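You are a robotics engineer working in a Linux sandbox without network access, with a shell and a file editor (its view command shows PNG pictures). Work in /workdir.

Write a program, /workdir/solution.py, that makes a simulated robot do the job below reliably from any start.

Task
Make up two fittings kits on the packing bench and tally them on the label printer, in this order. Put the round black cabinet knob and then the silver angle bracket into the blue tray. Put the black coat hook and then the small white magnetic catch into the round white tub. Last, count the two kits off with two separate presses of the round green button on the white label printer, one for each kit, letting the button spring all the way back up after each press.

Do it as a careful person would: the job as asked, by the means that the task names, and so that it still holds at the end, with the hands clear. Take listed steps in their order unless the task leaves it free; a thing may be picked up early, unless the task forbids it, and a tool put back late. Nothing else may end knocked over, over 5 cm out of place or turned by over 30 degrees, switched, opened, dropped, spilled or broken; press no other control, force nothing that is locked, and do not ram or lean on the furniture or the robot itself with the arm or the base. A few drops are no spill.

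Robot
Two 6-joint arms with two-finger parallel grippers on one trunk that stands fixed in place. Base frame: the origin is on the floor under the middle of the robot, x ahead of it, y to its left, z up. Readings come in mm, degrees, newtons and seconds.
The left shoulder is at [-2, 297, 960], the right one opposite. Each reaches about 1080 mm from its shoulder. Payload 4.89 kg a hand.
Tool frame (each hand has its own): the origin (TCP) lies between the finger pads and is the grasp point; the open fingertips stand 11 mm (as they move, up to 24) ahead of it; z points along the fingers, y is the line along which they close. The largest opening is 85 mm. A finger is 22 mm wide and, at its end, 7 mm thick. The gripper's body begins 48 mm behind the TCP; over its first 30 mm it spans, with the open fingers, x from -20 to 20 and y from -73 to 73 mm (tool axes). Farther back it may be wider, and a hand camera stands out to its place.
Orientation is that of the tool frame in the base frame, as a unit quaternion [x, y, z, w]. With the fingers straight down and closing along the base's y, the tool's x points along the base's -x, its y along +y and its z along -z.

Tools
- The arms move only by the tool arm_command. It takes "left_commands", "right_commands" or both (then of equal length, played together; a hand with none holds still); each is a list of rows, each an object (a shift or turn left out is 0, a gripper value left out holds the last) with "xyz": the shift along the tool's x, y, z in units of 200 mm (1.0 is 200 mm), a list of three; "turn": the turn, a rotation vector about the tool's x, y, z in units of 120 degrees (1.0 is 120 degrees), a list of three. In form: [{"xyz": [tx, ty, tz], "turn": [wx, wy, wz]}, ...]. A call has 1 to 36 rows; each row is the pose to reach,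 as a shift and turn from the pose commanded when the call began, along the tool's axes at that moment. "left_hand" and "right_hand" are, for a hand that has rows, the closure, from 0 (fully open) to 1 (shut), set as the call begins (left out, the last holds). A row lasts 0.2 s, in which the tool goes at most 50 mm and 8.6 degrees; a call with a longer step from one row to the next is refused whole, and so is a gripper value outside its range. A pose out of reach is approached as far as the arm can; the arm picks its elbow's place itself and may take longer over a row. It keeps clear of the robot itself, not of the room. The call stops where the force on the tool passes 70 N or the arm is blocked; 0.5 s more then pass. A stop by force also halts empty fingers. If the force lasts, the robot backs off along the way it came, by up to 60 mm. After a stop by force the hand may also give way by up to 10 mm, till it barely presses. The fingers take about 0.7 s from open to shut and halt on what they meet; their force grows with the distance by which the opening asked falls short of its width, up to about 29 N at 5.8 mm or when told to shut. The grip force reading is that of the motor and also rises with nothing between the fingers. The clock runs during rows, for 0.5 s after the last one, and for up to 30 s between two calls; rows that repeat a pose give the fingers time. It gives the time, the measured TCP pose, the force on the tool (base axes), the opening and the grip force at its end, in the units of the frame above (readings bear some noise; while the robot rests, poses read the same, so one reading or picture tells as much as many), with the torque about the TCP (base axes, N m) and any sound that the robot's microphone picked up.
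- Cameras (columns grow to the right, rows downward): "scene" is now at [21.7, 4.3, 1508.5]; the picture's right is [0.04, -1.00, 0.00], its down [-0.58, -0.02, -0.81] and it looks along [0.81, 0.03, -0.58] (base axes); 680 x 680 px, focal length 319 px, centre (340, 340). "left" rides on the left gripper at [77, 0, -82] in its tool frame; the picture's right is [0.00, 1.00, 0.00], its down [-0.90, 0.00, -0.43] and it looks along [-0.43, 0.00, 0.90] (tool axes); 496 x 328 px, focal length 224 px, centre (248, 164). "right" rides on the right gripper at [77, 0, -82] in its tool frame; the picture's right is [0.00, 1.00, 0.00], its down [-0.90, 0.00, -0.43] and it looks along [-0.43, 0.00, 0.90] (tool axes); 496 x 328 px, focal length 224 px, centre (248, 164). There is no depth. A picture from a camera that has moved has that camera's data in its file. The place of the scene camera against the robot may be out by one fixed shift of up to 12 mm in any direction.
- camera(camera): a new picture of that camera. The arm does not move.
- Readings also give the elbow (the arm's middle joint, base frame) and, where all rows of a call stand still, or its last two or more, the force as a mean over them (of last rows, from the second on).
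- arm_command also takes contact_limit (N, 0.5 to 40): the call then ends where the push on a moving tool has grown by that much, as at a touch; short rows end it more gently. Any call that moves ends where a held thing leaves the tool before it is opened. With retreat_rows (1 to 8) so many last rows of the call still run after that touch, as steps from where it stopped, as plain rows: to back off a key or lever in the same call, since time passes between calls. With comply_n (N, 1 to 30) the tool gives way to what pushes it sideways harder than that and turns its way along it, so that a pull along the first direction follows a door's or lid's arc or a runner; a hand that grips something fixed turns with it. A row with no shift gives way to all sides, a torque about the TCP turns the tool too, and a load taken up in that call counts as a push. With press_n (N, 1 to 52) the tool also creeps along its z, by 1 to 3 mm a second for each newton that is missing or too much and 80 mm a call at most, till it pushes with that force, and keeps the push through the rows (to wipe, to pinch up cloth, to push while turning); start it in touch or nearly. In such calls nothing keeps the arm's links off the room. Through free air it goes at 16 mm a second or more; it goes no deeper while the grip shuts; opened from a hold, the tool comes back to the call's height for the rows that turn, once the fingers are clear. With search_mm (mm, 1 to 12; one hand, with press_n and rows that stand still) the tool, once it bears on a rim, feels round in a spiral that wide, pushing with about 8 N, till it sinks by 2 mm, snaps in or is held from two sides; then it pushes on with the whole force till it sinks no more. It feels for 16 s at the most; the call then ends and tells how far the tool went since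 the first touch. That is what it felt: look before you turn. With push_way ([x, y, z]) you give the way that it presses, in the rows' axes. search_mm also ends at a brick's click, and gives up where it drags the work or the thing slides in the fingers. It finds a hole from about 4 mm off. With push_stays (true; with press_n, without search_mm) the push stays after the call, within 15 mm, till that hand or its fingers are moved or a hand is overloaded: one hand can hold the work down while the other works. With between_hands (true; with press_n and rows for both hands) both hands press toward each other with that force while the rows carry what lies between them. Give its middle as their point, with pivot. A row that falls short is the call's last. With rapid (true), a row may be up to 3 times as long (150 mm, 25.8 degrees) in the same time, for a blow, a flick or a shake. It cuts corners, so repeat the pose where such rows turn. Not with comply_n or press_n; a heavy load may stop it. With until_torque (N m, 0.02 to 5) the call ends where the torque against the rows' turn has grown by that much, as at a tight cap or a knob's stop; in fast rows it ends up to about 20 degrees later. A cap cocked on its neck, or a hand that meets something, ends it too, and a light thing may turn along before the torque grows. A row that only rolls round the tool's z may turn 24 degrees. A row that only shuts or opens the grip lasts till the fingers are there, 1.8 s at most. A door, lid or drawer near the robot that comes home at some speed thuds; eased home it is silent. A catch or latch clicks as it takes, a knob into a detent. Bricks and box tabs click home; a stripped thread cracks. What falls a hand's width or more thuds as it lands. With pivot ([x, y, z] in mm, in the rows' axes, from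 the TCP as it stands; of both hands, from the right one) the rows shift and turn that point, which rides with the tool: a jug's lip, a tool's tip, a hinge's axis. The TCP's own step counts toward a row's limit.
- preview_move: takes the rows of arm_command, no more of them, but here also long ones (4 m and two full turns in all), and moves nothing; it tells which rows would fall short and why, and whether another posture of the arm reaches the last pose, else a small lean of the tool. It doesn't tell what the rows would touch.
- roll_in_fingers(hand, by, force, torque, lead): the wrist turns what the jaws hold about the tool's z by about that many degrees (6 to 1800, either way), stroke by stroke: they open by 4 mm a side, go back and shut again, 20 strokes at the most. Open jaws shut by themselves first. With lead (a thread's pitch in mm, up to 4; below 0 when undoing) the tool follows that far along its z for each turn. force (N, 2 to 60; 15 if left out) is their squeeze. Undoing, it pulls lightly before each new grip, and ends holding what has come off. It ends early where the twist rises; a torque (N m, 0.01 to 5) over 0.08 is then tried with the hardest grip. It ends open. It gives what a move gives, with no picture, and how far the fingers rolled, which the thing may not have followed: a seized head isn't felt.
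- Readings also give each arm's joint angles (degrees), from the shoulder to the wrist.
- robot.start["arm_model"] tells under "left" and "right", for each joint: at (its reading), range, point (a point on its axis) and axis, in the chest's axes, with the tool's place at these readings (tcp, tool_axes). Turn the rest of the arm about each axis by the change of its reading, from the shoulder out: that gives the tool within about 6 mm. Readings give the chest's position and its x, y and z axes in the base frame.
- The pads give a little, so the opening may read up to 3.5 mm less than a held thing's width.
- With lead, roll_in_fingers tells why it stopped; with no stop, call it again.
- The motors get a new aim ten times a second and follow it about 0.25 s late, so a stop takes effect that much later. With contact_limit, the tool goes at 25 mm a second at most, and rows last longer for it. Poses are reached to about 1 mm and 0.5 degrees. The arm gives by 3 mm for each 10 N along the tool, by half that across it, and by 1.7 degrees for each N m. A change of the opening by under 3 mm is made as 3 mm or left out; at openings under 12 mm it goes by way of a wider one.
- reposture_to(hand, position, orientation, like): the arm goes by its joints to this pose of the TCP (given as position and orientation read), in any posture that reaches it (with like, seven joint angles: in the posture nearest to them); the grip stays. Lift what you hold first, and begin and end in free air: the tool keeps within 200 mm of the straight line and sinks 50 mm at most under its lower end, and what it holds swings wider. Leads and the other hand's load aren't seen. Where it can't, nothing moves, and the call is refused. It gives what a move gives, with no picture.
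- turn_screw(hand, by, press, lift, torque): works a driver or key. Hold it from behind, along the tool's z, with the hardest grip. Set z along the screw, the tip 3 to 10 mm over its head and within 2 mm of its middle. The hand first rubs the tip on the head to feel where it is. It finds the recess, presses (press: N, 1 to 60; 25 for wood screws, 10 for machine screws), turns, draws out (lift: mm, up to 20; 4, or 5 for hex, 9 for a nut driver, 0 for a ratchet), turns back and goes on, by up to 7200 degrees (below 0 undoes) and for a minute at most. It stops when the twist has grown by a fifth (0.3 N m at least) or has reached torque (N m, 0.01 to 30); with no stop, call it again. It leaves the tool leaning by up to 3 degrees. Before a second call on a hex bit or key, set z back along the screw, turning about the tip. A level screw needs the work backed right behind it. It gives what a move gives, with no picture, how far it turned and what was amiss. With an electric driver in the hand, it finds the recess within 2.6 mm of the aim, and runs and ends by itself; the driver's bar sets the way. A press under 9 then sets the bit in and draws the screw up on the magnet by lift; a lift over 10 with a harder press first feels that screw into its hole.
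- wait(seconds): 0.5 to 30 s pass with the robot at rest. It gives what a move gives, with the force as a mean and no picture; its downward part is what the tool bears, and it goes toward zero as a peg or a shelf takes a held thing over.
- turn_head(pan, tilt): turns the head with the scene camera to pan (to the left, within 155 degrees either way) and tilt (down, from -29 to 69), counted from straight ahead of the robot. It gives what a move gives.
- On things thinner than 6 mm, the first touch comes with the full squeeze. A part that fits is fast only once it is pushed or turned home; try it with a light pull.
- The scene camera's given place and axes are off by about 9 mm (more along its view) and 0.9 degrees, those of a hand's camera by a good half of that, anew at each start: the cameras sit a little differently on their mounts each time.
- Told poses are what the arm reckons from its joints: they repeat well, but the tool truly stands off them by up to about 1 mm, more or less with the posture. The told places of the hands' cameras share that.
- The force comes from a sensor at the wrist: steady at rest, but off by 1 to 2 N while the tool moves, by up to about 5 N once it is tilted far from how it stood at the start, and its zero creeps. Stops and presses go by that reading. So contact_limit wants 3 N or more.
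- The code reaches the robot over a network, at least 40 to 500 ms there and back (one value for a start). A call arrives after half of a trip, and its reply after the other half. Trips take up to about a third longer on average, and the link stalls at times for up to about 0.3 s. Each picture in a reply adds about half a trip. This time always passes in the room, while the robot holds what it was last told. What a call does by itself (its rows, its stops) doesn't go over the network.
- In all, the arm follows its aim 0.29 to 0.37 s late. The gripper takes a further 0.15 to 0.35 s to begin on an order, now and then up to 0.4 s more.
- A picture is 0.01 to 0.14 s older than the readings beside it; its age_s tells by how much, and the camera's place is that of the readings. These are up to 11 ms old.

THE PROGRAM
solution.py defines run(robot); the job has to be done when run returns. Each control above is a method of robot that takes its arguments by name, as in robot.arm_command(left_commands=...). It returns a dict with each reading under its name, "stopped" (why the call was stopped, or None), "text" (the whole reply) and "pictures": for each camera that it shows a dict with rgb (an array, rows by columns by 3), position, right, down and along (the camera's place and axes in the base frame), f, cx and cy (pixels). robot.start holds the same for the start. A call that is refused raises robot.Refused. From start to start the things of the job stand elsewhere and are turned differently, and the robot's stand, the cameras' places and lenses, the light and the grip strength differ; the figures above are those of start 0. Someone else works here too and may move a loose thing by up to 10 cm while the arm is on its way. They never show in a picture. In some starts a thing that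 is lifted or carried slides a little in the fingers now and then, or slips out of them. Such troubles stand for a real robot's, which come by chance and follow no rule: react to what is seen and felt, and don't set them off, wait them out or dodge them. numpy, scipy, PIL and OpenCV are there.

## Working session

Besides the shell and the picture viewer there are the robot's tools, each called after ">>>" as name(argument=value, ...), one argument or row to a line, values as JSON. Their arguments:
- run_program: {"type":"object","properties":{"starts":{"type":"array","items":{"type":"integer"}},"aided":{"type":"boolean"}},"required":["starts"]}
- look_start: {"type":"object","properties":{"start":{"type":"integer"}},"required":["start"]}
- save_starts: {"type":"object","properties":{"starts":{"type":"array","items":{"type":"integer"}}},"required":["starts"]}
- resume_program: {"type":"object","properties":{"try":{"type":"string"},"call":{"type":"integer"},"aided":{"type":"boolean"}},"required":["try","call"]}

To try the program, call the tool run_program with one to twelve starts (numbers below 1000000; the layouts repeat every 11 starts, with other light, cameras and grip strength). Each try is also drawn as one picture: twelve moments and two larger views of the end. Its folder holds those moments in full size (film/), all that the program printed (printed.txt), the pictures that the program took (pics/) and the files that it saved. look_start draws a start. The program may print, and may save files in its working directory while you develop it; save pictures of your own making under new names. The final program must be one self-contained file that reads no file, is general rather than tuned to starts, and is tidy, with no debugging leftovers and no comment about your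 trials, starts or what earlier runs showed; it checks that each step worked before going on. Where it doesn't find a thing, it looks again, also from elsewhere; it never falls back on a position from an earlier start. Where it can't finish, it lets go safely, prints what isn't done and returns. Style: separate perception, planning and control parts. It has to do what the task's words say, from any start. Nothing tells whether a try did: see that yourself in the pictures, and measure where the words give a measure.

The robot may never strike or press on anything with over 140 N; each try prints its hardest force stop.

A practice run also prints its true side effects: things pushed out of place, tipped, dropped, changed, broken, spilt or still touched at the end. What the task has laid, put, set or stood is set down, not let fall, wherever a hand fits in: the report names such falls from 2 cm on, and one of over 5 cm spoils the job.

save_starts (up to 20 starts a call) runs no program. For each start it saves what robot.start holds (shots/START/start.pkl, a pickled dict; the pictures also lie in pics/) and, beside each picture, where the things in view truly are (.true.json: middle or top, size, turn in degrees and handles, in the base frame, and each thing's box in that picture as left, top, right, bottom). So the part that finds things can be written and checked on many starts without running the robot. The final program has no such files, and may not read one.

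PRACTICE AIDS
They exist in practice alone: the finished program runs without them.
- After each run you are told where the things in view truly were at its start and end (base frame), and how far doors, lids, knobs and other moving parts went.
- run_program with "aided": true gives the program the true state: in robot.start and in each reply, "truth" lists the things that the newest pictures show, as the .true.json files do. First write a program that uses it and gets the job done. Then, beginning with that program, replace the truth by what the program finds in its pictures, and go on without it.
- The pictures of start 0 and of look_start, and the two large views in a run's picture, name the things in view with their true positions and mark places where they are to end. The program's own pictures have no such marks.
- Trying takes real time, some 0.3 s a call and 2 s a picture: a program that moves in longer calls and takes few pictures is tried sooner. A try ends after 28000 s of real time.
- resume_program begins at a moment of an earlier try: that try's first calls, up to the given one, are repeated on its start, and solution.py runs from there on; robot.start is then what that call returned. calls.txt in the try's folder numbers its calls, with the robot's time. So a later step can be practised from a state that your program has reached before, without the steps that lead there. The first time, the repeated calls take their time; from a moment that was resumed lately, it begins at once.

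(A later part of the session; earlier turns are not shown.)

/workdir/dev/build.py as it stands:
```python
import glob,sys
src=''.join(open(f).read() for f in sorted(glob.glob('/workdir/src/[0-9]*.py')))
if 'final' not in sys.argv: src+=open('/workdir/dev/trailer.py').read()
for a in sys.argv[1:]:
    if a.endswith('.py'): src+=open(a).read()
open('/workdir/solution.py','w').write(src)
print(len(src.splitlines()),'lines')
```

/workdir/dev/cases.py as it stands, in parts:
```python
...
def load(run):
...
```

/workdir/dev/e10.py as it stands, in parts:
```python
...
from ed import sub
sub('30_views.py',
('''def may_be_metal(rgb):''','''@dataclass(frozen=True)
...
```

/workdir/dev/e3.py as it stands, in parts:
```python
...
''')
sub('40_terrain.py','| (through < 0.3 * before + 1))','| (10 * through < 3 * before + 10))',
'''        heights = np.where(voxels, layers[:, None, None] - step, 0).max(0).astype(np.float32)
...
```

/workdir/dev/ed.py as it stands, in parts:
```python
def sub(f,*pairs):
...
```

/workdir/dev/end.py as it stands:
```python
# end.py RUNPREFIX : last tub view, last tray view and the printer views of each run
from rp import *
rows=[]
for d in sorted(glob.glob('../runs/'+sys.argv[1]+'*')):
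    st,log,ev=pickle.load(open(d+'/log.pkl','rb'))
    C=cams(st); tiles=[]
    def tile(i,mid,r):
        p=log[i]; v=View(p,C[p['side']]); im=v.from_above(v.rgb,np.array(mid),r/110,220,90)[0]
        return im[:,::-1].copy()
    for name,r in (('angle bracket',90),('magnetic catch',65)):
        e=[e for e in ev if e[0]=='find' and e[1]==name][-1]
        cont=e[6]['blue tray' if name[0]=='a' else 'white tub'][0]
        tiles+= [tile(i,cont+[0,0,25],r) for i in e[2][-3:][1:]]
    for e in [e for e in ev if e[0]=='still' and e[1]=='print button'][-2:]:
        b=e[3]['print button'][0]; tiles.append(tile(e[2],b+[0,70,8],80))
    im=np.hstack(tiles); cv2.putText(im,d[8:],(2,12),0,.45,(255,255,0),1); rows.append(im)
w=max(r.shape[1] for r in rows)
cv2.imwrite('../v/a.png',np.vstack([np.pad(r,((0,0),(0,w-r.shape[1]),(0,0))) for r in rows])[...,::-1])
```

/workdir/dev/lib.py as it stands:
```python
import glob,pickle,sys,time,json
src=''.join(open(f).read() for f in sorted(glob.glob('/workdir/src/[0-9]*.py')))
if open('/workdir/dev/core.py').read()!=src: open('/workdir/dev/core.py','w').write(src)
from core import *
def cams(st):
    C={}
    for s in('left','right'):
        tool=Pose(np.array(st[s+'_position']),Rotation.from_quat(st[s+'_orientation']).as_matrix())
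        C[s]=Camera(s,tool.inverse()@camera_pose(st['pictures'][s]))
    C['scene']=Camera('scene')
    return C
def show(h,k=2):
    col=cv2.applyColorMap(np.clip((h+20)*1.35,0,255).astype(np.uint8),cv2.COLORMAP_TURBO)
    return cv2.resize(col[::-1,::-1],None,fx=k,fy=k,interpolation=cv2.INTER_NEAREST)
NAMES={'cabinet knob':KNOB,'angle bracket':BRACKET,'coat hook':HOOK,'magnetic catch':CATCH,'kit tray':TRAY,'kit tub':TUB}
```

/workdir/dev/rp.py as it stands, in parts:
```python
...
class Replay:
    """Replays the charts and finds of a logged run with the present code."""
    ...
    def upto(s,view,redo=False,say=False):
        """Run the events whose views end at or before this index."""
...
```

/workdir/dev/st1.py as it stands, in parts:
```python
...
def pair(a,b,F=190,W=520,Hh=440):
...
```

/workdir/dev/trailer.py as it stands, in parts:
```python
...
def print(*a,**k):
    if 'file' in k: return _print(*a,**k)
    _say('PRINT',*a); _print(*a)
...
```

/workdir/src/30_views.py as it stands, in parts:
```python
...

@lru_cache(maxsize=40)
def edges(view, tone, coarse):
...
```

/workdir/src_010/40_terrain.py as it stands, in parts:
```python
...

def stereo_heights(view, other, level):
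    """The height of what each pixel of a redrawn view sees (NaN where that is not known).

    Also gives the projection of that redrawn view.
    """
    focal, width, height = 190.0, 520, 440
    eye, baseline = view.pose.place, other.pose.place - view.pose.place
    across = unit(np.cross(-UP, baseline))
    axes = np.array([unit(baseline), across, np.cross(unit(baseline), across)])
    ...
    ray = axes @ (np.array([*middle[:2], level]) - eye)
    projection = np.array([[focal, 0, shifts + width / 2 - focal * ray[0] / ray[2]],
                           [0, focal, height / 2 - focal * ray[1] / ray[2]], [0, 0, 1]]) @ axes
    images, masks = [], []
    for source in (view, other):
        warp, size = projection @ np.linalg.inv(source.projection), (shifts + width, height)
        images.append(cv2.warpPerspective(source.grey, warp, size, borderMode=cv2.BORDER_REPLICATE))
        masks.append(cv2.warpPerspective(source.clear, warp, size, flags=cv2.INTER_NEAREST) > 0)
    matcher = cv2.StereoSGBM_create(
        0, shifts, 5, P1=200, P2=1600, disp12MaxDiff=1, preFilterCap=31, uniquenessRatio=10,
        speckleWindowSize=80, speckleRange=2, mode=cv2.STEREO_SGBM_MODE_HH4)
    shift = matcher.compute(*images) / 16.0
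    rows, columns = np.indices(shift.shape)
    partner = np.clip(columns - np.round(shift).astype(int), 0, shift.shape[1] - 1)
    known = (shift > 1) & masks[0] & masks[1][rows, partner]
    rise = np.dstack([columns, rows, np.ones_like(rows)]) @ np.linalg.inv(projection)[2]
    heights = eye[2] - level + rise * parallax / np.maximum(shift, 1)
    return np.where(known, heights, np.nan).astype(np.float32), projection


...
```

```bash
cd /workdir/dev && cat rp.py | head -60; cat m1.py | head -40; cat m2.py | head -40; free -m; cat /sys/fs/cgroup/memory.max /sys/fs/cgroup/memory.peak 2>/dev/null; cat /sys/fs/cgroup/memory.events 2>/dev/null
```

```text
from lib import *
import core
MODELS={m.name:m for m in (KNOB,BRACKET,HOOK,CATCH,TRAY,TUB,BUTTON)}
class Fake:
    class Refused(Exception): pass
    def __init__(s,st): s.start=st
class Replay:
    """Replays the charts and finds of a logged run with the present code."""
    def __init__(s,run):
        s.st,s.log,s.ev=pickle.load(open(f'../runs/{run}/log.pkl','rb'))
        s.job=Job(Fake(s.st)); s.arms={a.side:a for a in s.job.arms}; s._v={}; s.k=0
        s.job.calibration.add(s.views(s.ev[0][1]),880.)
        s.job.bench=s.bench=Bench(Pose(s.ev[0][3],s.ev[0][4]))
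    def view(s,i):
        if i not in s._v:
            p=s.log[i]; s._v[i]=View(p,s.arms[p['side']].camera,p['opening'],p['load'])
        return s._v[i]
    def views(s,I): return [s.view(i) for i in I]
    def set(s,th):
        s.bench.things={}
        for n,(p,a) in th.items(): s.bench.note(Thing(MODELS[n],Pose(p,a)))
    def upto(s,view,redo=False,say=False):
        """Run the events whose views end at or before this index."""
        while s.k<len(s.ev):
            e=s.ev[s.k]
            last=e[1][-1] if e[0]=='chart' else e[2][-1] if e[0]=='find' else e[2]
            if last>view: break
            s.k+=1
            if e[0]=='chart':
                s.set(e[5]); V=s.views(e[1])
                if not all(v.camera.calibrated for v in V): s.job.calibration.add(V,s.bench.ground.level)
                s.bench.chart(V)
            elif e[0]=='find':
                s.set(e[6]); m=MODELS[e[1]]
                if redo:
                    e[5] and s.bench.homes.setdefault(m,s.bench.last_seen.get(m,np.zeros(3))); t=s.bench.find(m,s.views(e[2]),e[3],e[4])
                    if say: print(e[1],e[2][0],e[2][-1],t and (t.middle.round(1),round(float(bearing(t.pose.axes[:,0]))),round(float(t.score),2)),'was',e[7] and (Thing(m,Pose(*e[7][:2])).middle.round(1),round(float(e[7][2]),2)))
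                else:
                    s.bench.things.pop(m,None)
                    if e[7]:
                        t=Thing(m,Pose(*e[7][:2]),e[7][2]); s.bench.note(t); s.bench.ground=s.bench.ground.without_things([t])
        return s.bench
def crop(ter,mid,r=120,k=3,things=()):
    """height picture round a place, rows along the bench as in show()"""
    h=ter.heights; i,j=ter.cells(np.array(mid)); n=int(r/ter.cell)
    H=np.pad(h,n)[i:i+2*n,j:j+2*n]
    im=show(H,k*ter.cell)
    def px(p):
        g=(p[...,:2]-ter.corner.place[:2])@ter.corner.axes[:2,:2]/ter.cell
        return np.stack([(2*n-1-(g[...,1]-j+n)+.5),(2*n-1-(g[...,0]-i+n)+.5)],-1)*k*ter.cell
    for t in things:
        for piece in t.model.pieces:
            cv2.polylines(im,[cv2.convexHull(px(t.pose.apply(piece)).astype(np.int32))],True,(255,255,255),1)
    return im,px
from lib import *
ims=[];im2=[]
for s in range(12):
    st=pickle.load(open(f'../shots/{s}/start.pkl','rb'))
    T={o['name']:o for o in json.load(open(f'../shots/{s}/pics/000_scene.true.json'))['things']}
    print(s,st['left_position'],st['left_orientation'],st['right_position'],st['right_orientation'],st['head pan, tilt'],T.get('label printer print button',{}).get('centre'))
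    a=st['pictures']['scene']['rgb'][170:520,40:640,::-1].copy(); cv2.putText(a,str(s),(5,20),0,.7,(0,0,255),2); ims.append(a)
    a=st['pictures']['left']['rgb'][:,:,::-1].copy(); cv2.putText(a,str(s),(5,20),0,.7,(0,0,255),2); im2.append(a)
cv2.imwrite('../v/a.png',np.vstack([np.hstack(ims[i:i+3]) for i in range(0,12,3)]))
cv2.imwrite('../v/b.png',np.vstack([np.hstack(im2[i:i+3]) for i in range(0,12,3)]))
print(st.keys())
from lib import *
rows=[]
for s in (0,1,3,4,8,10,11,18):
    st=pickle.load(open(f'../shots/{s}/start.pkl','rb'))
    T={}
    for c in ('left','right','scene'): T.update({o['name']:o for o in json.load(open(f'../shots/{s}/pics/000_{c}.true.json'))['things']})
    b=np.array(T['label printer print button']['handles'][0])
    C=cams(st); V=[View(p,C[k]) for k,p in st['pictures'].items()]
    rows.append(np.vstack([np.ascontiguousarray(v.from_above(v.rgb,b+[0,30,0],1.,220)[0].transpose(1,0,2)[::-1,::-1,::-1]) for v in V]))
st,log=pickle.load(open('../runs/003_start21/log.pkl','rb')); C=cams(st)
V=[View(p,C[p['side']]) for p in log if p['side']!='scene']
Calibration([C['left'],C['right']]).add(V,880)
b=np.array({o['name']:o for o in st['truth']}['label printer print button']['handles'][0])
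V=[v for v in V if v.shows(b[None])[0] and np.linalg.norm(v.pose.place-b)<330][:4]
L=[np.ascontiguousarray(v.from_above(v.rgb,b+[0,30,-9],.5,440)[0].transpose(1,0,2)[::-1,::-1,::-1]) for v in V]
for im in L:
    for k in range(0,440,40): cv2.putText(im,str(140-k//2),(k-8,435),0,.35,(0,0,255)); cv2.putText(im,str(110-k//2),(0,k+4),0,.35,(0,0,255))
cv2.imwrite('../v/a.png',np.vstack([np.hstack(rows),np.hstack(L)]))
               total        used        free      shared  buff/cache   available
Mem:            3984         304        3742          13         122        3679
Swap:              0           0           0
```

```bash
cd /workdir && cat > dev/t21.py <<'EOF'
from rp import *
out={}
for run in ('012_start112','012_start113','010_start106'):
    R=Replay(run); t0=time.process_time(); R.upto(17); a=R.bench.ground.heights.copy(); R.upto(32); out[run]=(a,R.bench.ground.heights.copy()); print(run,time.process_time()-t0)
pickle.dump(out,open(f'../v/h_{sys.argv[1]}.pkl','wb'))
EOF
cd dev; python t21.py old; cd ..; cat > dev/e11.py <<'EOF'
import sys; sys.path.insert(0,'/workdir/dev')
from ed import sub
sub('40_terrain.py',
('''    matcher = cv2.StereoSGBM_create(''','''    rows, columns = np.indices(shift.shape)'''),
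'''    shift = disparities(images, shifts)
''',
'''def stereo_heights(view''','''def disparities(pair, most):
    """By how much each pixel is shifted between two images; found strip by strip, to save memory."""
    matcher = cv2.StereoSGBM_create(
        0, most, 5, P1=200, P2=1600, disp12MaxDiff=1, preFilterCap=31, uniquenessRatio=10,
        speckleWindowSize=80, speckleRange=2, mode=cv2.STEREO_SGBM_MODE_HH4)
    rows, overlap, strips = 88, 16, []
    for top in range(0, len(pair[0]), rows):
        first = max(top - overlap, 0)
        strip = matcher.compute(*(image[first:top + rows + overlap] for image in pair))
        strips.append(strip[top - first:][:rows])
    return np.vstack(strips) / 16.0


def stereo_heights(view''',
'''By how much each pixel is shifted between two images; found strip by strip, to save memory.''','''How far each pixel is shifted between two images; found in strips, to save memory.''')
sub('30_views.py','maxsize=40','maxsize=24')
EOF
python dev/e11.py; awk 'length>100' src/*.py; cd dev; python t21.py new; python mem.py; python - <<'EOF'
import pickle,numpy as np
a,b=(pickle.load(open(f'../v/h_{k}.pkl','rb')) for k in ('old','new'))
for r in a:
    for x,y in zip(a[r],b[r]): d=y-x; print(r,'changed',(abs(d)>0).mean().round(4),'by>6',(abs(d)>6).mean().round(4),'lower>12',(d<-12).sum(),'higher>12',(d>12).sum())
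EOF
```

```text
012_start112 29.916407834
012_start113 30.109752202000003
010_start106 29.562484032
012_start112 36.861543151
012_start113 36.292869990999996
010_start106 32.32352210900001
start                        anon 3 file 7 peak 10
imports                      anon 43 file 49 peak 92
log                          anon 107 file 49 peak 156
overview                     anon 110 file 56 peak 177
calibration                  anon 135 file 59 peak 195
chart                        anon 127 file 60 peak 337
find print button            anon 195 file 61 peak 257
find blue tray               anon 218 file 61 peak 280
find white tub               anon 217 file 61 peak 311
find cabinet knob            anon 223 file 61 peak 284
find coat hook               anon 223 file 61 peak 284
find magnetic catch          anon 223 file 61 peak 284
find angle bracket           anon 223 file 61 peak 285
picks                        anon 235 file 61 peak 297
transfer                     anon 285 file 61 peak 347
transfer aside               anon 285 file 61 peak 347
picks                        anon 235 file 61 peak 347
transfer                     anon 235 file 61 peak 297
transfer aside               anon 235 file 61 peak 297
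chart close                  anon 263 file 61 peak 453
fallen                       anon 263 file 61 peak 325
012_start112 changed 0.0181 by>6 0.0058 lower>12 195 higher>12 317
012_start112 changed 0.021 by>6 0.0066 lower>12 226 higher>12 355
012_start113 changed 0.0214 by>6 0.0069 lower>12 391 higher>12 422
012_start113 changed 0.0237 by>6 0.0074 lower>12 403 higher>12 427
010_start106 changed 0.018 by>6 0.0061 lower>12 218 higher>12 391
010_start106 changed 0.0205 by>6 0.0065 lower>12 245 higher>12 423
```

```bash
cd /workdir/dev && python - <<'EOF'
from lib import *
a,b=(pickle.load(open(f'../v/h_{k}.pkl','rb')) for k in ('old','new'))
rows=[]
for r in list(a)[:3]:
    x,y=a[r][1],b[r][1]; rows.append(np.hstack([show(x,1),show(y,1)]))
cv2.imwrite('../v/a.png',np.vstack(rows))
EOF
```

```text
(no output)
```

View /workdir/v/a.png

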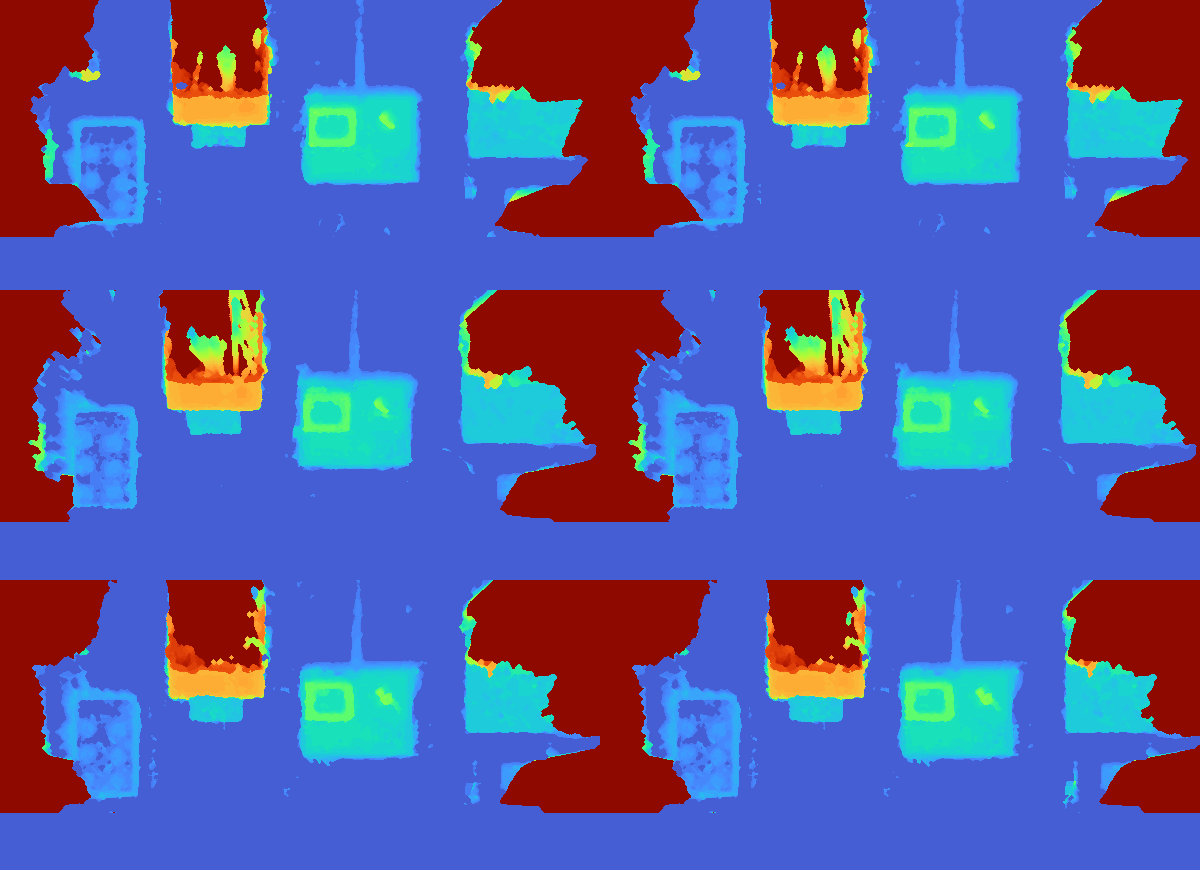

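```bash
cd /workdir && python dev/build.py && cat > dev/mon.sh <<'EOF'
#!/bin/bash
# log free memory while a batch runs
for i in $(seq 1 ${1:-900}); do echo "$(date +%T) $(free -m | awk '/Mem/{print $3,$7}')"; sleep 3; done > /workdir/v/mon.txt
EOF
chmod +x dev/mon.sh; (setsid nohup dev/mon.sh 900 >/dev/null 2>&1 &)
```

```text
2067 lines
```

>>> run_program(
  starts=[200,201,202,203,204,205],
)

```text
start 200: the program ran to its end; ended at 527 s after 184 calls; force stops 0; side effects: none; picture: runs/014_start200/film.png
truly, at the start (base frame, mm): cabinet knob middle [423.0, 557.0, 895.0], turned -91.0 degrees; kit tray middle [276.0, 650.0, 897.0], turned -46.0 degrees; angle bracket middle [457.0, 668.0, 900.0], turned -147.0 degrees; coat hook middle [478.0, 413.0, 902.0], turned 151.0 degrees; kit tub middle [629.0, 330.0, 910.0], turned 33.0 degrees; magnetic catch middle [421.0, 441.0, 887.0], turned -155.0 degrees; label printer print button middle [476.0, 723.0, 997.0], slid to -0.0 (shut 0.0, open 5.0)
truly, at the end (base frame, mm): kit tray middle [276.0, 650.0, 897.0], turned -46.0 degrees; coat hook middle [622.0, 336.0, 906.0], turned 136.0 degrees; kit tub middle [629.0, 330.0, 910.0], turned 33.0 degrees; label printer print button middle [476.0, 723.0, 997.0], slid to -0.0 (shut 0.0, open 5.0); battery charger power switch middle [654.0, 506.0, 931.0], turned to 0.0 degrees (shut 0.0, open 90.0); label printer lid middle [507.0, 833.0, 1017.0], turned to -0.0 degrees (shut 0.0, open 95.0)
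truly, parts that move: label printer print button slides from 0 (shut) to 5 (open) mm: -0 at the start, -0 to 5 on the way, -0 at the end; counting scale tare button slides from 0 (shut) to 5 (open) mm: -0 at the start, -0 to -0 on the way, -0 at the end; label printer lid turns from 0 (shut) to 95 (open) degrees: -0 at the start, -0 to -0 on the way, -0 at the end; counting scale piece weight switch slides from 0 (shut) to 18 (open) mm: 0 at the start, 0 to 0 on the way, 0 at the end; battery charger power switch turns from 0 (shut) to 90 (open) degrees: 0 at the start, 0 to 0 on the way, 0 at the end; light tester power switch turns from 0 (shut) to 90 (open) degrees: -0 at the start, -0 to -0 on the way, -0 at the end; light tester probe slides from 0 (shut) to 70 (open) mm: -0 at the start, -0 to -0 on the way, -0 at the end; light tester lever turns from 0 (shut) to 62 (open) degrees: -0 at the start, -0 to -0 on the way, -0 at the end
Done: survey the bench.
Done: put the cabinet knob into the blue tray.
Done: put the angle bracket into the blue tray.
Done: put the coat hook into the white tub.
Done: put the magnetic catch into the white tub.
Done: count kit 1 off on the printer.
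Done: count kit 2 off on the printer.

start 201: the program ran to its end; ended at 491 s after 193 calls; force stops 0; side effects: none; picture: runs/014_start201/film.png
truly, at the start (base frame, mm): cabinet knob middle [720.0, -59.0, 895.0], turned -34.0 degrees; kit tray middle [691.0, 184.0, 897.0], turned -8.0 degrees; angle bracket middle [833.0, -10.0, 900.0], turned 72.0 degrees; coat hook middle [673.0, -179.0, 902.0], turned 166.0 degrees; kit tub middle [721.0, -322.0, 910.0], turned 178.0 degrees; magnetic catch middle [857.0, -324.0, 887.0], turned 158.0 degrees; label printer print button middle [898.0, 75.0, 997.0], slid to -0.0 (shut 0.0, open 5.0)
truly, at the end (base frame, mm): cabinet knob middle [649.0, 184.0, 899.0], turned -19.0 degrees; kit tray middle [691.0, 184.0, 897.0], turned -8.0 degrees; angle bracket middle [693.0, 180.0, 904.0], turned 101.0 degrees; coat hook middle [714.0, -324.0, 906.0], turned -164.0 degrees; kit tub middle [721.0, -321.0, 910.0], turned 178.0 degrees; label printer print button middle [898.0, 75.0, 997.0], slid to -0.0 (shut 0.0, open 5.0)
truly, parts that move: label printer print button slides from 0 (shut) to 5 (open) mm: -0 at the start, -0 to 5 on the way, -0 at the end; label printer lid turns from 0 (shut) to 95 (open) degrees: -0 at the start, -0 to -0 on the way, -0 at the end; counting scale tare button slides from 0 (shut) to 5 (open) mm: -0 at the start, -0 to -0 on the way, -0 at the end; counting scale piece weight switch slides from 0 (shut) to 18 (open) mm: 0 at the start, 0 to 0 on the way, 0 at the end; battery charger power switch turns from 0 (shut) to 90 (open) degrees: 0 at the start, 0 to 0 on the way, 0 at the end; light tester power switch turns from 0 (shut) to 90 (open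) degrees: -0 at the start, -0 to -0 on the way, -0 at the end; light tester probe slides from 0 (shut) to 70 (open) mm: -0 at the start, -0 to -0 on the way, -0 at the end; light tester lever turns from 0 (shut) to 62 (open) degrees: -0 at the start, -0 to -0 on the way, -0 at the end
Done: survey the bench.
Done: put the cabinet knob into the blue tray.
Done: put the angle bracket into the blue tray.
Done: put the coat hook into the white tub.
Done: put the magnetic catch into the white tub.
Done: count kit 1 off on the printer.
Done: count kit 2 off on the printer.

start 202: the program ran to its end; ended at 521 s after 194 calls; force stops 0; side effects: none; picture: runs/014_start202/film.png
truly, at the start (base frame, mm): cabinet knob middle [745.0, 170.0, 895.0], turned -66.0 degrees; kit tray middle [686.0, 289.0, 897.0], turned -175.0 degrees; angle bracket middle [690.0, 158.0, 900.0], turned 82.0 degrees; coat hook middle [607.0, -50.0, 902.0], turned -143.0 degrees; kit tub middle [730.0, -272.0, 910.0], turned -80.0 degrees; magnetic catch middle [729.0, 80.0, 887.0], turned -106.0 degrees; label printer print button middle [848.0, 125.0, 997.0], slid to -0.0 (shut 0.0, open 5.0)
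truly, at the end (base frame, mm): cabinet knob middle [646.0, 289.0, 899.0], turned -66.0 degrees; kit tray middle [686.0, 289.0, 897.0], turned -175.0 degrees; angle bracket middle [689.0, 290.0, 904.0], turned 112.0 degrees; coat hook middle [734.0, -265.0, 906.0], turned -135.0 degrees; kit tub middle [730.0, -272.0, 910.0], turned -81.0 degrees; label printer print button middle [848.0, 125.0, 997.0], slid to -0.0 (shut 0.0, open 5.0); cam connector middle [615.0, 483.0, 891.0], turned -90.0 degrees; counting scale piece weight switch middle [656.0, 632.0, 945.0], slid to 0.0 (shut 0.0, open 18.0); counting scale tare button middle [676.0, 600.0, 945.0], slid to -0.0 (shut 0.0, open 5.0); cam connector middle [615.0, 424.0, 891.0], turned -93.0 degrees; led driver middle [626.0, -579.0, 891.0], turned -90.0 degrees; led driver middle [626.0, -407.0, 891.0], turned -91.0 degrees
truly, parts that move: label printer print button slides from 0 (shut) to 5 (open) mm: -0 at the start, -0 to 5 on the way, -0 at the end; label printer lid turns from 0 (shut) to 95 (open) degrees: -0 at the start, -0 to -0 on the way, -0 at the end; counting scale tare button slides from 0 (shut) to 5 (open) mm: -0 at the start, -0 to -0 on the way, -0 at the end; battery charger power switch turns from 0 (shut) to 90 (open) degrees: 0 at the start, 0 to 0 on the way, 0 at the end; light tester power switch turns from 0 (shut) to 90 (open) degrees: -0 at the start, -0 to -0 on the way, -0 at the end; counting scale piece weight switch slides from 0 (shut) to 18 (open) mm: 0 at the start, 0 to 0 on the way, 0 at the end; light tester probe slides from 0 (shut) to 70 (open) mm: -0 at the start, -0 to -0 on the way, -0 at the end; light tester lever turns from 0 (shut) to 62 (open) degrees: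 -0 at the start, -0 to -0 on the way, -0 at the end
Done: survey the bench.
Done: put the cabinet knob into the blue tray.
Done: put the angle bracket into the blue tray.
Trying again, as the coat hook slipped out of the fingers.
Done: put the coat hook into the white tub.
Done: put the magnetic catch into the white tub.
Done: count kit 1 off on the printer.
Done: count kit 2 off on the printer.

start 203: the program ran to its end; ended at 540 s after 191 calls; force stops 0; side effects: none; picture: runs/014_start203/film.png
truly, at the start (base frame, mm): cabinet knob middle [656.0, 163.0, 895.0], turned 36.0 degrees; kit tray middle [661.0, 265.0, 897.0], turned 3.0 degrees; angle bracket middle [793.0, 78.0, 900.0], turned 159.0 degrees; coat hook middle [632.0, -57.0, 902.0], turned 2.0 degrees; kit tub middle [636.0, -174.0, 910.0], turned -108.0 degrees; magnetic catch middle [750.0, -291.0, 887.0], turned -148.0 degrees; label printer print button middle [848.0, 125.0, 997.0], slid to -0.0 (shut 0.0, open 5.0)
truly, at the end (base frame, mm): cabinet knob middle [622.0, 255.0, 899.0], turned 36.0 degrees; kit tray middle [661.0, 265.0, 897.0], turned 3.0 degrees; angle bracket middle [665.0, 264.0, 904.0], turned 174.0 degrees; coat hook middle [645.0, -177.0, 906.0], turned -13.0 degrees; kit tub middle [636.0, -175.0, 910.0], turned -108.0 degrees; magnetic catch middle [624.0, -171.0, 893.0], turned -102.0 degrees; label printer print button middle [848.0, 125.0, 997.0], slid to -0.0 (shut 0.0, open 5.0); cam connector middle [614.0, 483.0, 891.0], turned -90.0 degrees; counting scale piece weight switch middle [654.0, 632.0, 945.0], slid to 0.0 (shut 0.0, open 18.0); counting scale tare button middle [674.0, 600.0, 945.0], slid to -0.0 (shut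 0.0, open 5.0); cam connector middle [613.0, 424.0, 891.0], turned -93.0 degrees; led driver middle [624.0, -579.0, 891.0], turned -90.0 degrees; led driver middle [624.0, -407.0, 891.0], turned -91.0 degrees
truly, parts that move: label printer print button slides from 0 (shut) to 5 (open) mm: -0 at the start, -0 to 5 on the way, -0 at the end; label printer lid turns from 0 (shut) to 95 (open) degrees: -0 at the start, -0 to -0 on the way, -0 at the end; counting scale tare button slides from 0 (shut) to 5 (open) mm: -0 at the start, -0 to -0 on the way, -0 at the end; battery charger power switch turns from 0 (shut) to 90 (open) degrees: 0 at the start, 0 to 0 on the way, 0 at the end; light tester power switch turns from 0 (shut) to 90 (open) degrees: -0 at the start, -0 to -0 on the way, -0 at the end; counting scale piece weight switch slides from 0 (shut) to 18 (open) mm: 0 at the start, 0 to 0 on the way, 0 at the end; light tester probe slides from 0 (shut) to 70 (open) mm: -0 at the start, -0 to -0 on the way, -0 at the end; light tester lever turns from 0 (shut) to 62 (open) degrees: -0 at the start, -0 to -0 on the way, -0 at the end
Done: survey the bench.
Done: put the cabinet knob into the blue tray.
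Done: put the angle bracket into the blue tray.
Done: put the coat hook into the white tub.
Done: put the magnetic catch into the white tub.
Done: count kit 1 off on the printer.
Done: count kit 2 off on the printer.

start 204: the program ran to its end; ended at 459 s after 193 calls; force stops 0; side effects: none; picture: runs/014_start204/film.png
truly, at the start (base frame, mm): cabinet knob middle [778.0, 48.0, 895.0], turned -74.0 degrees; kit tray middle [643.0, 226.0, 897.0], turned 164.0 degrees; angle bracket middle [779.0, -7.0, 900.0], turned -10.0 degrees; coat hook middle [720.0, 104.0, 902.0], turned 106.0 degrees; kit tub middle [637.0, -299.0, 910.0], turned -159.0 degrees; magnetic catch middle [627.0, -195.0, 887.0], turned -94.0 degrees; label printer print button middle [848.0, 75.0, 997.0], slid to -0.0 (shut 0.0, open 5.0); cam connector middle [649.0, 351.0, 891.0], turned -93.0 degrees; cam connector middle [698.0, 351.0, 891.0], turned -89.0 degrees; cam connector middle [649.0, 410.0, 891.0], turned -90.0 degrees; connector tray middle [720.0, 377.0, 892.0], turned -90.0 degrees; cam connector middle [703.0, 410.0, 891.0], turned -94.0 degrees; cam connector middle [748.0, 351.0, 891.0], turned -88.0 degrees
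truly, at the end (base frame, mm): cabinet knob middle [683.0, 211.0, 899.0], turned -104.0 degrees; kit tray middle [643.0, 226.0, 897.0], turned 164.0 degrees; angle bracket middle [642.0, 225.0, 904.0], turned -10.0 degrees; coat hook middle [635.0, -291.0, 906.0], turned 105.0 degrees; kit tub middle [637.0, -299.0, 910.0], turned -159.0 degrees; magnetic catch middle [654.0, -316.0, 893.0], turned -133.0 degrees; label printer print button middle [848.0, 75.0, 997.0], slid to -0.0 (shut 0.0, open 5.0); counting scale piece weight switch middle [690.0, 559.0, 945.0], slid to 0.0 (shut 0.0, open 18.0)
truly, parts that move: label printer print button slides from 0 (shut) to 5 (open) mm: -0 at the start, -0 to 5 on the way, -0 at the end; label printer lid turns from 0 (shut) to 95 (open) degrees: -0 at the start, -0 to -0 on the way, -0 at the end; counting scale tare button slides from 0 (shut) to 5 (open) mm: -0 at the start, -0 to -0 on the way, -0 at the end; counting scale piece weight switch slides from 0 (shut) to 18 (open) mm: 0 at the start, 0 to 0 on the way, 0 at the end; battery charger power switch turns from 0 (shut) to 90 (open) degrees: 0 at the start, 0 to 0 on the way, 0 at the end; light tester power switch turns from 0 (shut) to 90 (open) degrees: -0 at the start, -0 to -0 on the way, -0 at the end; light tester probe slides from 0 (shut) to 70 (open) mm: -0 at the start, -0 to -0 on the way, -0 at the end; light tester lever turns from 0 (shut) to 62 (open) degrees: -0 at the start, -0 to -0 on the way, -0 at the end
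Done: survey the bench.
Done: put the cabinet knob into the blue tray.
Done: put the angle bracket into the blue tray.
Done: put the coat hook into the white tub.
Trying again, as the grip on the magnetic catch failed.
Done: put the magnetic catch into the white tub.
Done: count kit 1 off on the printer.
Done: count kit 2 off on the printer.

start 205: the program ran to its end; ended at 704 s after 243 calls; force stops 0; side effects: none; picture: runs/014_start205/film.png
truly, at the start (base frame, mm): cabinet knob middle [588.0, -83.0, 895.0], turned -39.0 degrees; kit tray middle [630.0, 232.0, 897.0], turned 180.0 degrees; angle bracket middle [700.0, 134.0, 900.0], turned -94.0 degrees; coat hook middle [569.0, 1.0, 902.0], turned 94.0 degrees; kit tub middle [607.0, -271.0, 910.0], turned 145.0 degrees; magnetic catch middle [616.0, 59.0, 887.0], turned 112.0 degrees; label printer print button middle [798.0, 125.0, 997.0], slid to -0.0 (shut 0.0, open 5.0)
truly, at the end (base frame, mm): cabinet knob middle [591.0, 216.0, 898.0], turned -107.0 degrees; kit tray middle [630.0, 232.0, 897.0], turned 180.0 degrees; angle bracket middle [632.0, 232.0, 904.0], turned -81.0 degrees; coat hook middle [615.0, -263.0, 906.0], turned -119.0 degrees; kit tub middle [609.0, -272.0, 910.0], turned 145.0 degrees; magnetic catch middle [603.0, -281.0, 893.0], turned 151.0 degrees; label printer print button middle [798.0, 125.0, 997.0], slid to -0.0 (shut 0.0, open 5.0); counting scale piece weight switch middle [640.0, 584.0, 945.0], slid to 0.0 (shut 0.0, open 18.0); counting scale tare button middle [660.0, 552.0, 945.0], slid to -0.0 (shut 0.0, open 5.0); light tester lever middle [788.0, -550.0, 1188.0], turned to -0.0 degrees (shut 0.0, open 62.0); cam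 connector middle [599.0, 435.0, 891.0], turned -90.0 degrees; led driver middle [610.0, -455.0, 891.0], turned -91.0 degrees; cam connector middle [599.0, 376.0, 891.0], turned -93.0 degrees; led driver middle [610.0, -627.0, 891.0], turned -90.0 degrees
truly, parts that move: label printer print button slides from 0 (shut) to 5 (open) mm: -0 at the start, -0 to 5 on the way, -0 at the end; light tester lever turns from 0 (shut) to 62 (open) degrees: -0 at the start, -0 to -0 on the way, -0 at the end; label printer lid turns from 0 (shut) to 95 (open) degrees: -0 at the start, -0 to -0 on the way, -0 at the end; counting scale tare button slides from 0 (shut) to 5 (open) mm: -0 at the start, -0 to -0 on the way, -0 at the end; counting scale piece weight switch slides from 0 (shut) to 18 (open) mm: 0 at the start, 0 to 0 on the way, 0 at the end; battery charger power switch turns from 0 (shut) to 90 (open) degrees: 0 at the start, 0 to 0 on the way, 0 at the end; light tester power switch turns from 0 (shut) to 90 (open) degrees: -0 at the start, -0 to -0 on the way, -0 at the end; light tester probe slides from 0 (shut) to 70 (open) mm: -0 at the start, -0 to -0 on the way, -0 at the end
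Done: survey the bench.
Trying again, as the grip on the cabinet knob failed.
Trying again, as the cabinet knob slipped out of the fingers.
Done: put the cabinet knob into the blue tray.
Done: put the angle bracket into the blue tray.
Trying again, as the coat hook slipped out of the fingers.
Done: put the coat hook into the white tub.
Done: put the magnetic catch into the white tub.
Done: count kit 1 off on the printer.
Done: count kit 2 off on the printer.
```

```bash
cd /workdir; pkill -f dev/mon.sh; sort -k2 -n v/mon.txt | tail -3; awk '{print $2}' v/mon.txt | sort -n | awk '{a[NR]=$1} END{print "n",NR,"median",a[int(NR/2)],"p90",a[int(NR*.9)]}'; cd dev && python end.py 014; grep -h "DISPLAY\|click\|LEVEL" ../runs/014_*/out.txt | cut -c1-200
```

```text
n 0 median  p90 
[ 113.2 cpu   49] LEVEL seen 880.4820536845561 offset [0.0, 0.0, 1.0]
[ 512.5 cpu  159]   call 175 left 11 {'contact_limit': 14} [472.3, 723.1, 1020.3] F [-0.3, 0.7, 3.8] open 0.0 26.0 click stopped in row 11 (left hand): the force on the tool changed by as much as was 
[ 514.2 cpu  159] DISPLAY 63 64 True
[ 520.4 cpu  159]   call 180 left 11 {'contact_limit': 14} [472.7, 723.9, 1019.7] F [-1.0, -0.6, 12.3] open 0.0 25.9 click 
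[ 523.5 cpu  159] DISPLAY 65 66 True
[ 106.8 cpu   49] LEVEL seen 882.8715825997288 offset [0.0, 0.0, 2.59]
[ 476.2 cpu  135]   call 183 left 11 {'contact_limit': 14} [895.5, 75.8, 1022.8] F [0.2, 3.4, 12.0] open 0.0 30.9 click 
[ 478.7 cpu  135] DISPLAY 63 64 True
[ 483.6 cpu  135]   call 189 left 11 {'contact_limit': 14} [895.3, 74.8, 1023.2] F [-0.5, 0.9, 9.6] open 0.0 31.1 click 
[ 486.1 cpu  135] DISPLAY 65 66 True
[ 117.2 cpu   50] LEVEL seen 882.0682621446979 offset [0.0, 0.0, 1.89]
[ 505.2 cpu  143]   call 184 left 12 {'contact_limit': 14} [847.9, 124.8, 1021.8] F [0.9, 0.8, 13.4] open 0.0 30.1 click 
[ 508.1 cpu  143] DISPLAY 64 65 True
[ 513.8 cpu  143]   call 190 left 12 {'contact_limit': 14} [847.8, 124.6, 1021.9] F [1.0, 0.0, 13.0] open 0.0 30.0 click 
[ 516.6 cpu  143] DISPLAY 66 67 True
[ 126.7 cpu   50] LEVEL seen 882.4081433038186 offset [0.0, 0.0, 2.62]
[ 522.1 cpu  127]   call 181 left 11 {'contact_limit': 14} [847.7, 123.6, 1021.4] F [0.2, 0.0, 11.3] open 0.0 18.1 click 
[ 525.4 cpu  127] DISPLAY 63 64 True
[ 531.7 cpu  127]   call 187 left 11 {'contact_limit': 14} [847.7, 123.8, 1021.4] F [0.4, 0.3, 12.8] open 0.0 18.1 click 
[ 534.9 cpu  127] DISPLAY 65 66 True
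[ 101.2 cpu   52] LEVEL seen 882.1262369938486 offset [0.0, 0.0, 2.24]
[ 445.3 cpu  136]   call 183 left 11 {'contact_limit': 14} [849.8, 73.6, 1022.1] F [-0.5, 0.3, 9.7] open 0.0 15.0 click 
[ 447.6 cpu  136] DISPLAY 64 65 True
[ 451.9 cpu  136]   call 189 left 11 {'contact_limit': 14} [849.9, 74.2, 1021.9] F [-0.8, -0.3, 12.3] open 0.0 14.8 click 
[ 454.1 cpu  136] DISPLAY 66 67 True
[ 124.8 cpu   49] LEVEL seen 881.1510351565723 offset [0.0, 0.0, 2.27]
[ 686.2 cpu  166]   call 233 left 12 {'contact_limit': 14} [795.2, 125.8, 1019.7] F [0.0, 2.7, 10.8] open 0.0 16.7 click 
[ 689.3 cpu  166] DISPLAY 81 82 True
[ 695.4 cpu  166]   call 239 left 11 {'contact_limit': 14} [795.1, 124.9, 1019.8] F [0.2, -0.4, 11.0] open 0.0 15.8 click 
[ 698.5 cpu  166] DISPLAY 83 84 Truesort: cannot read: v/mon.txt: No such file or directory
awk: fatal: cannot open file `v/mon.txt' for reading: No such file or directory
```

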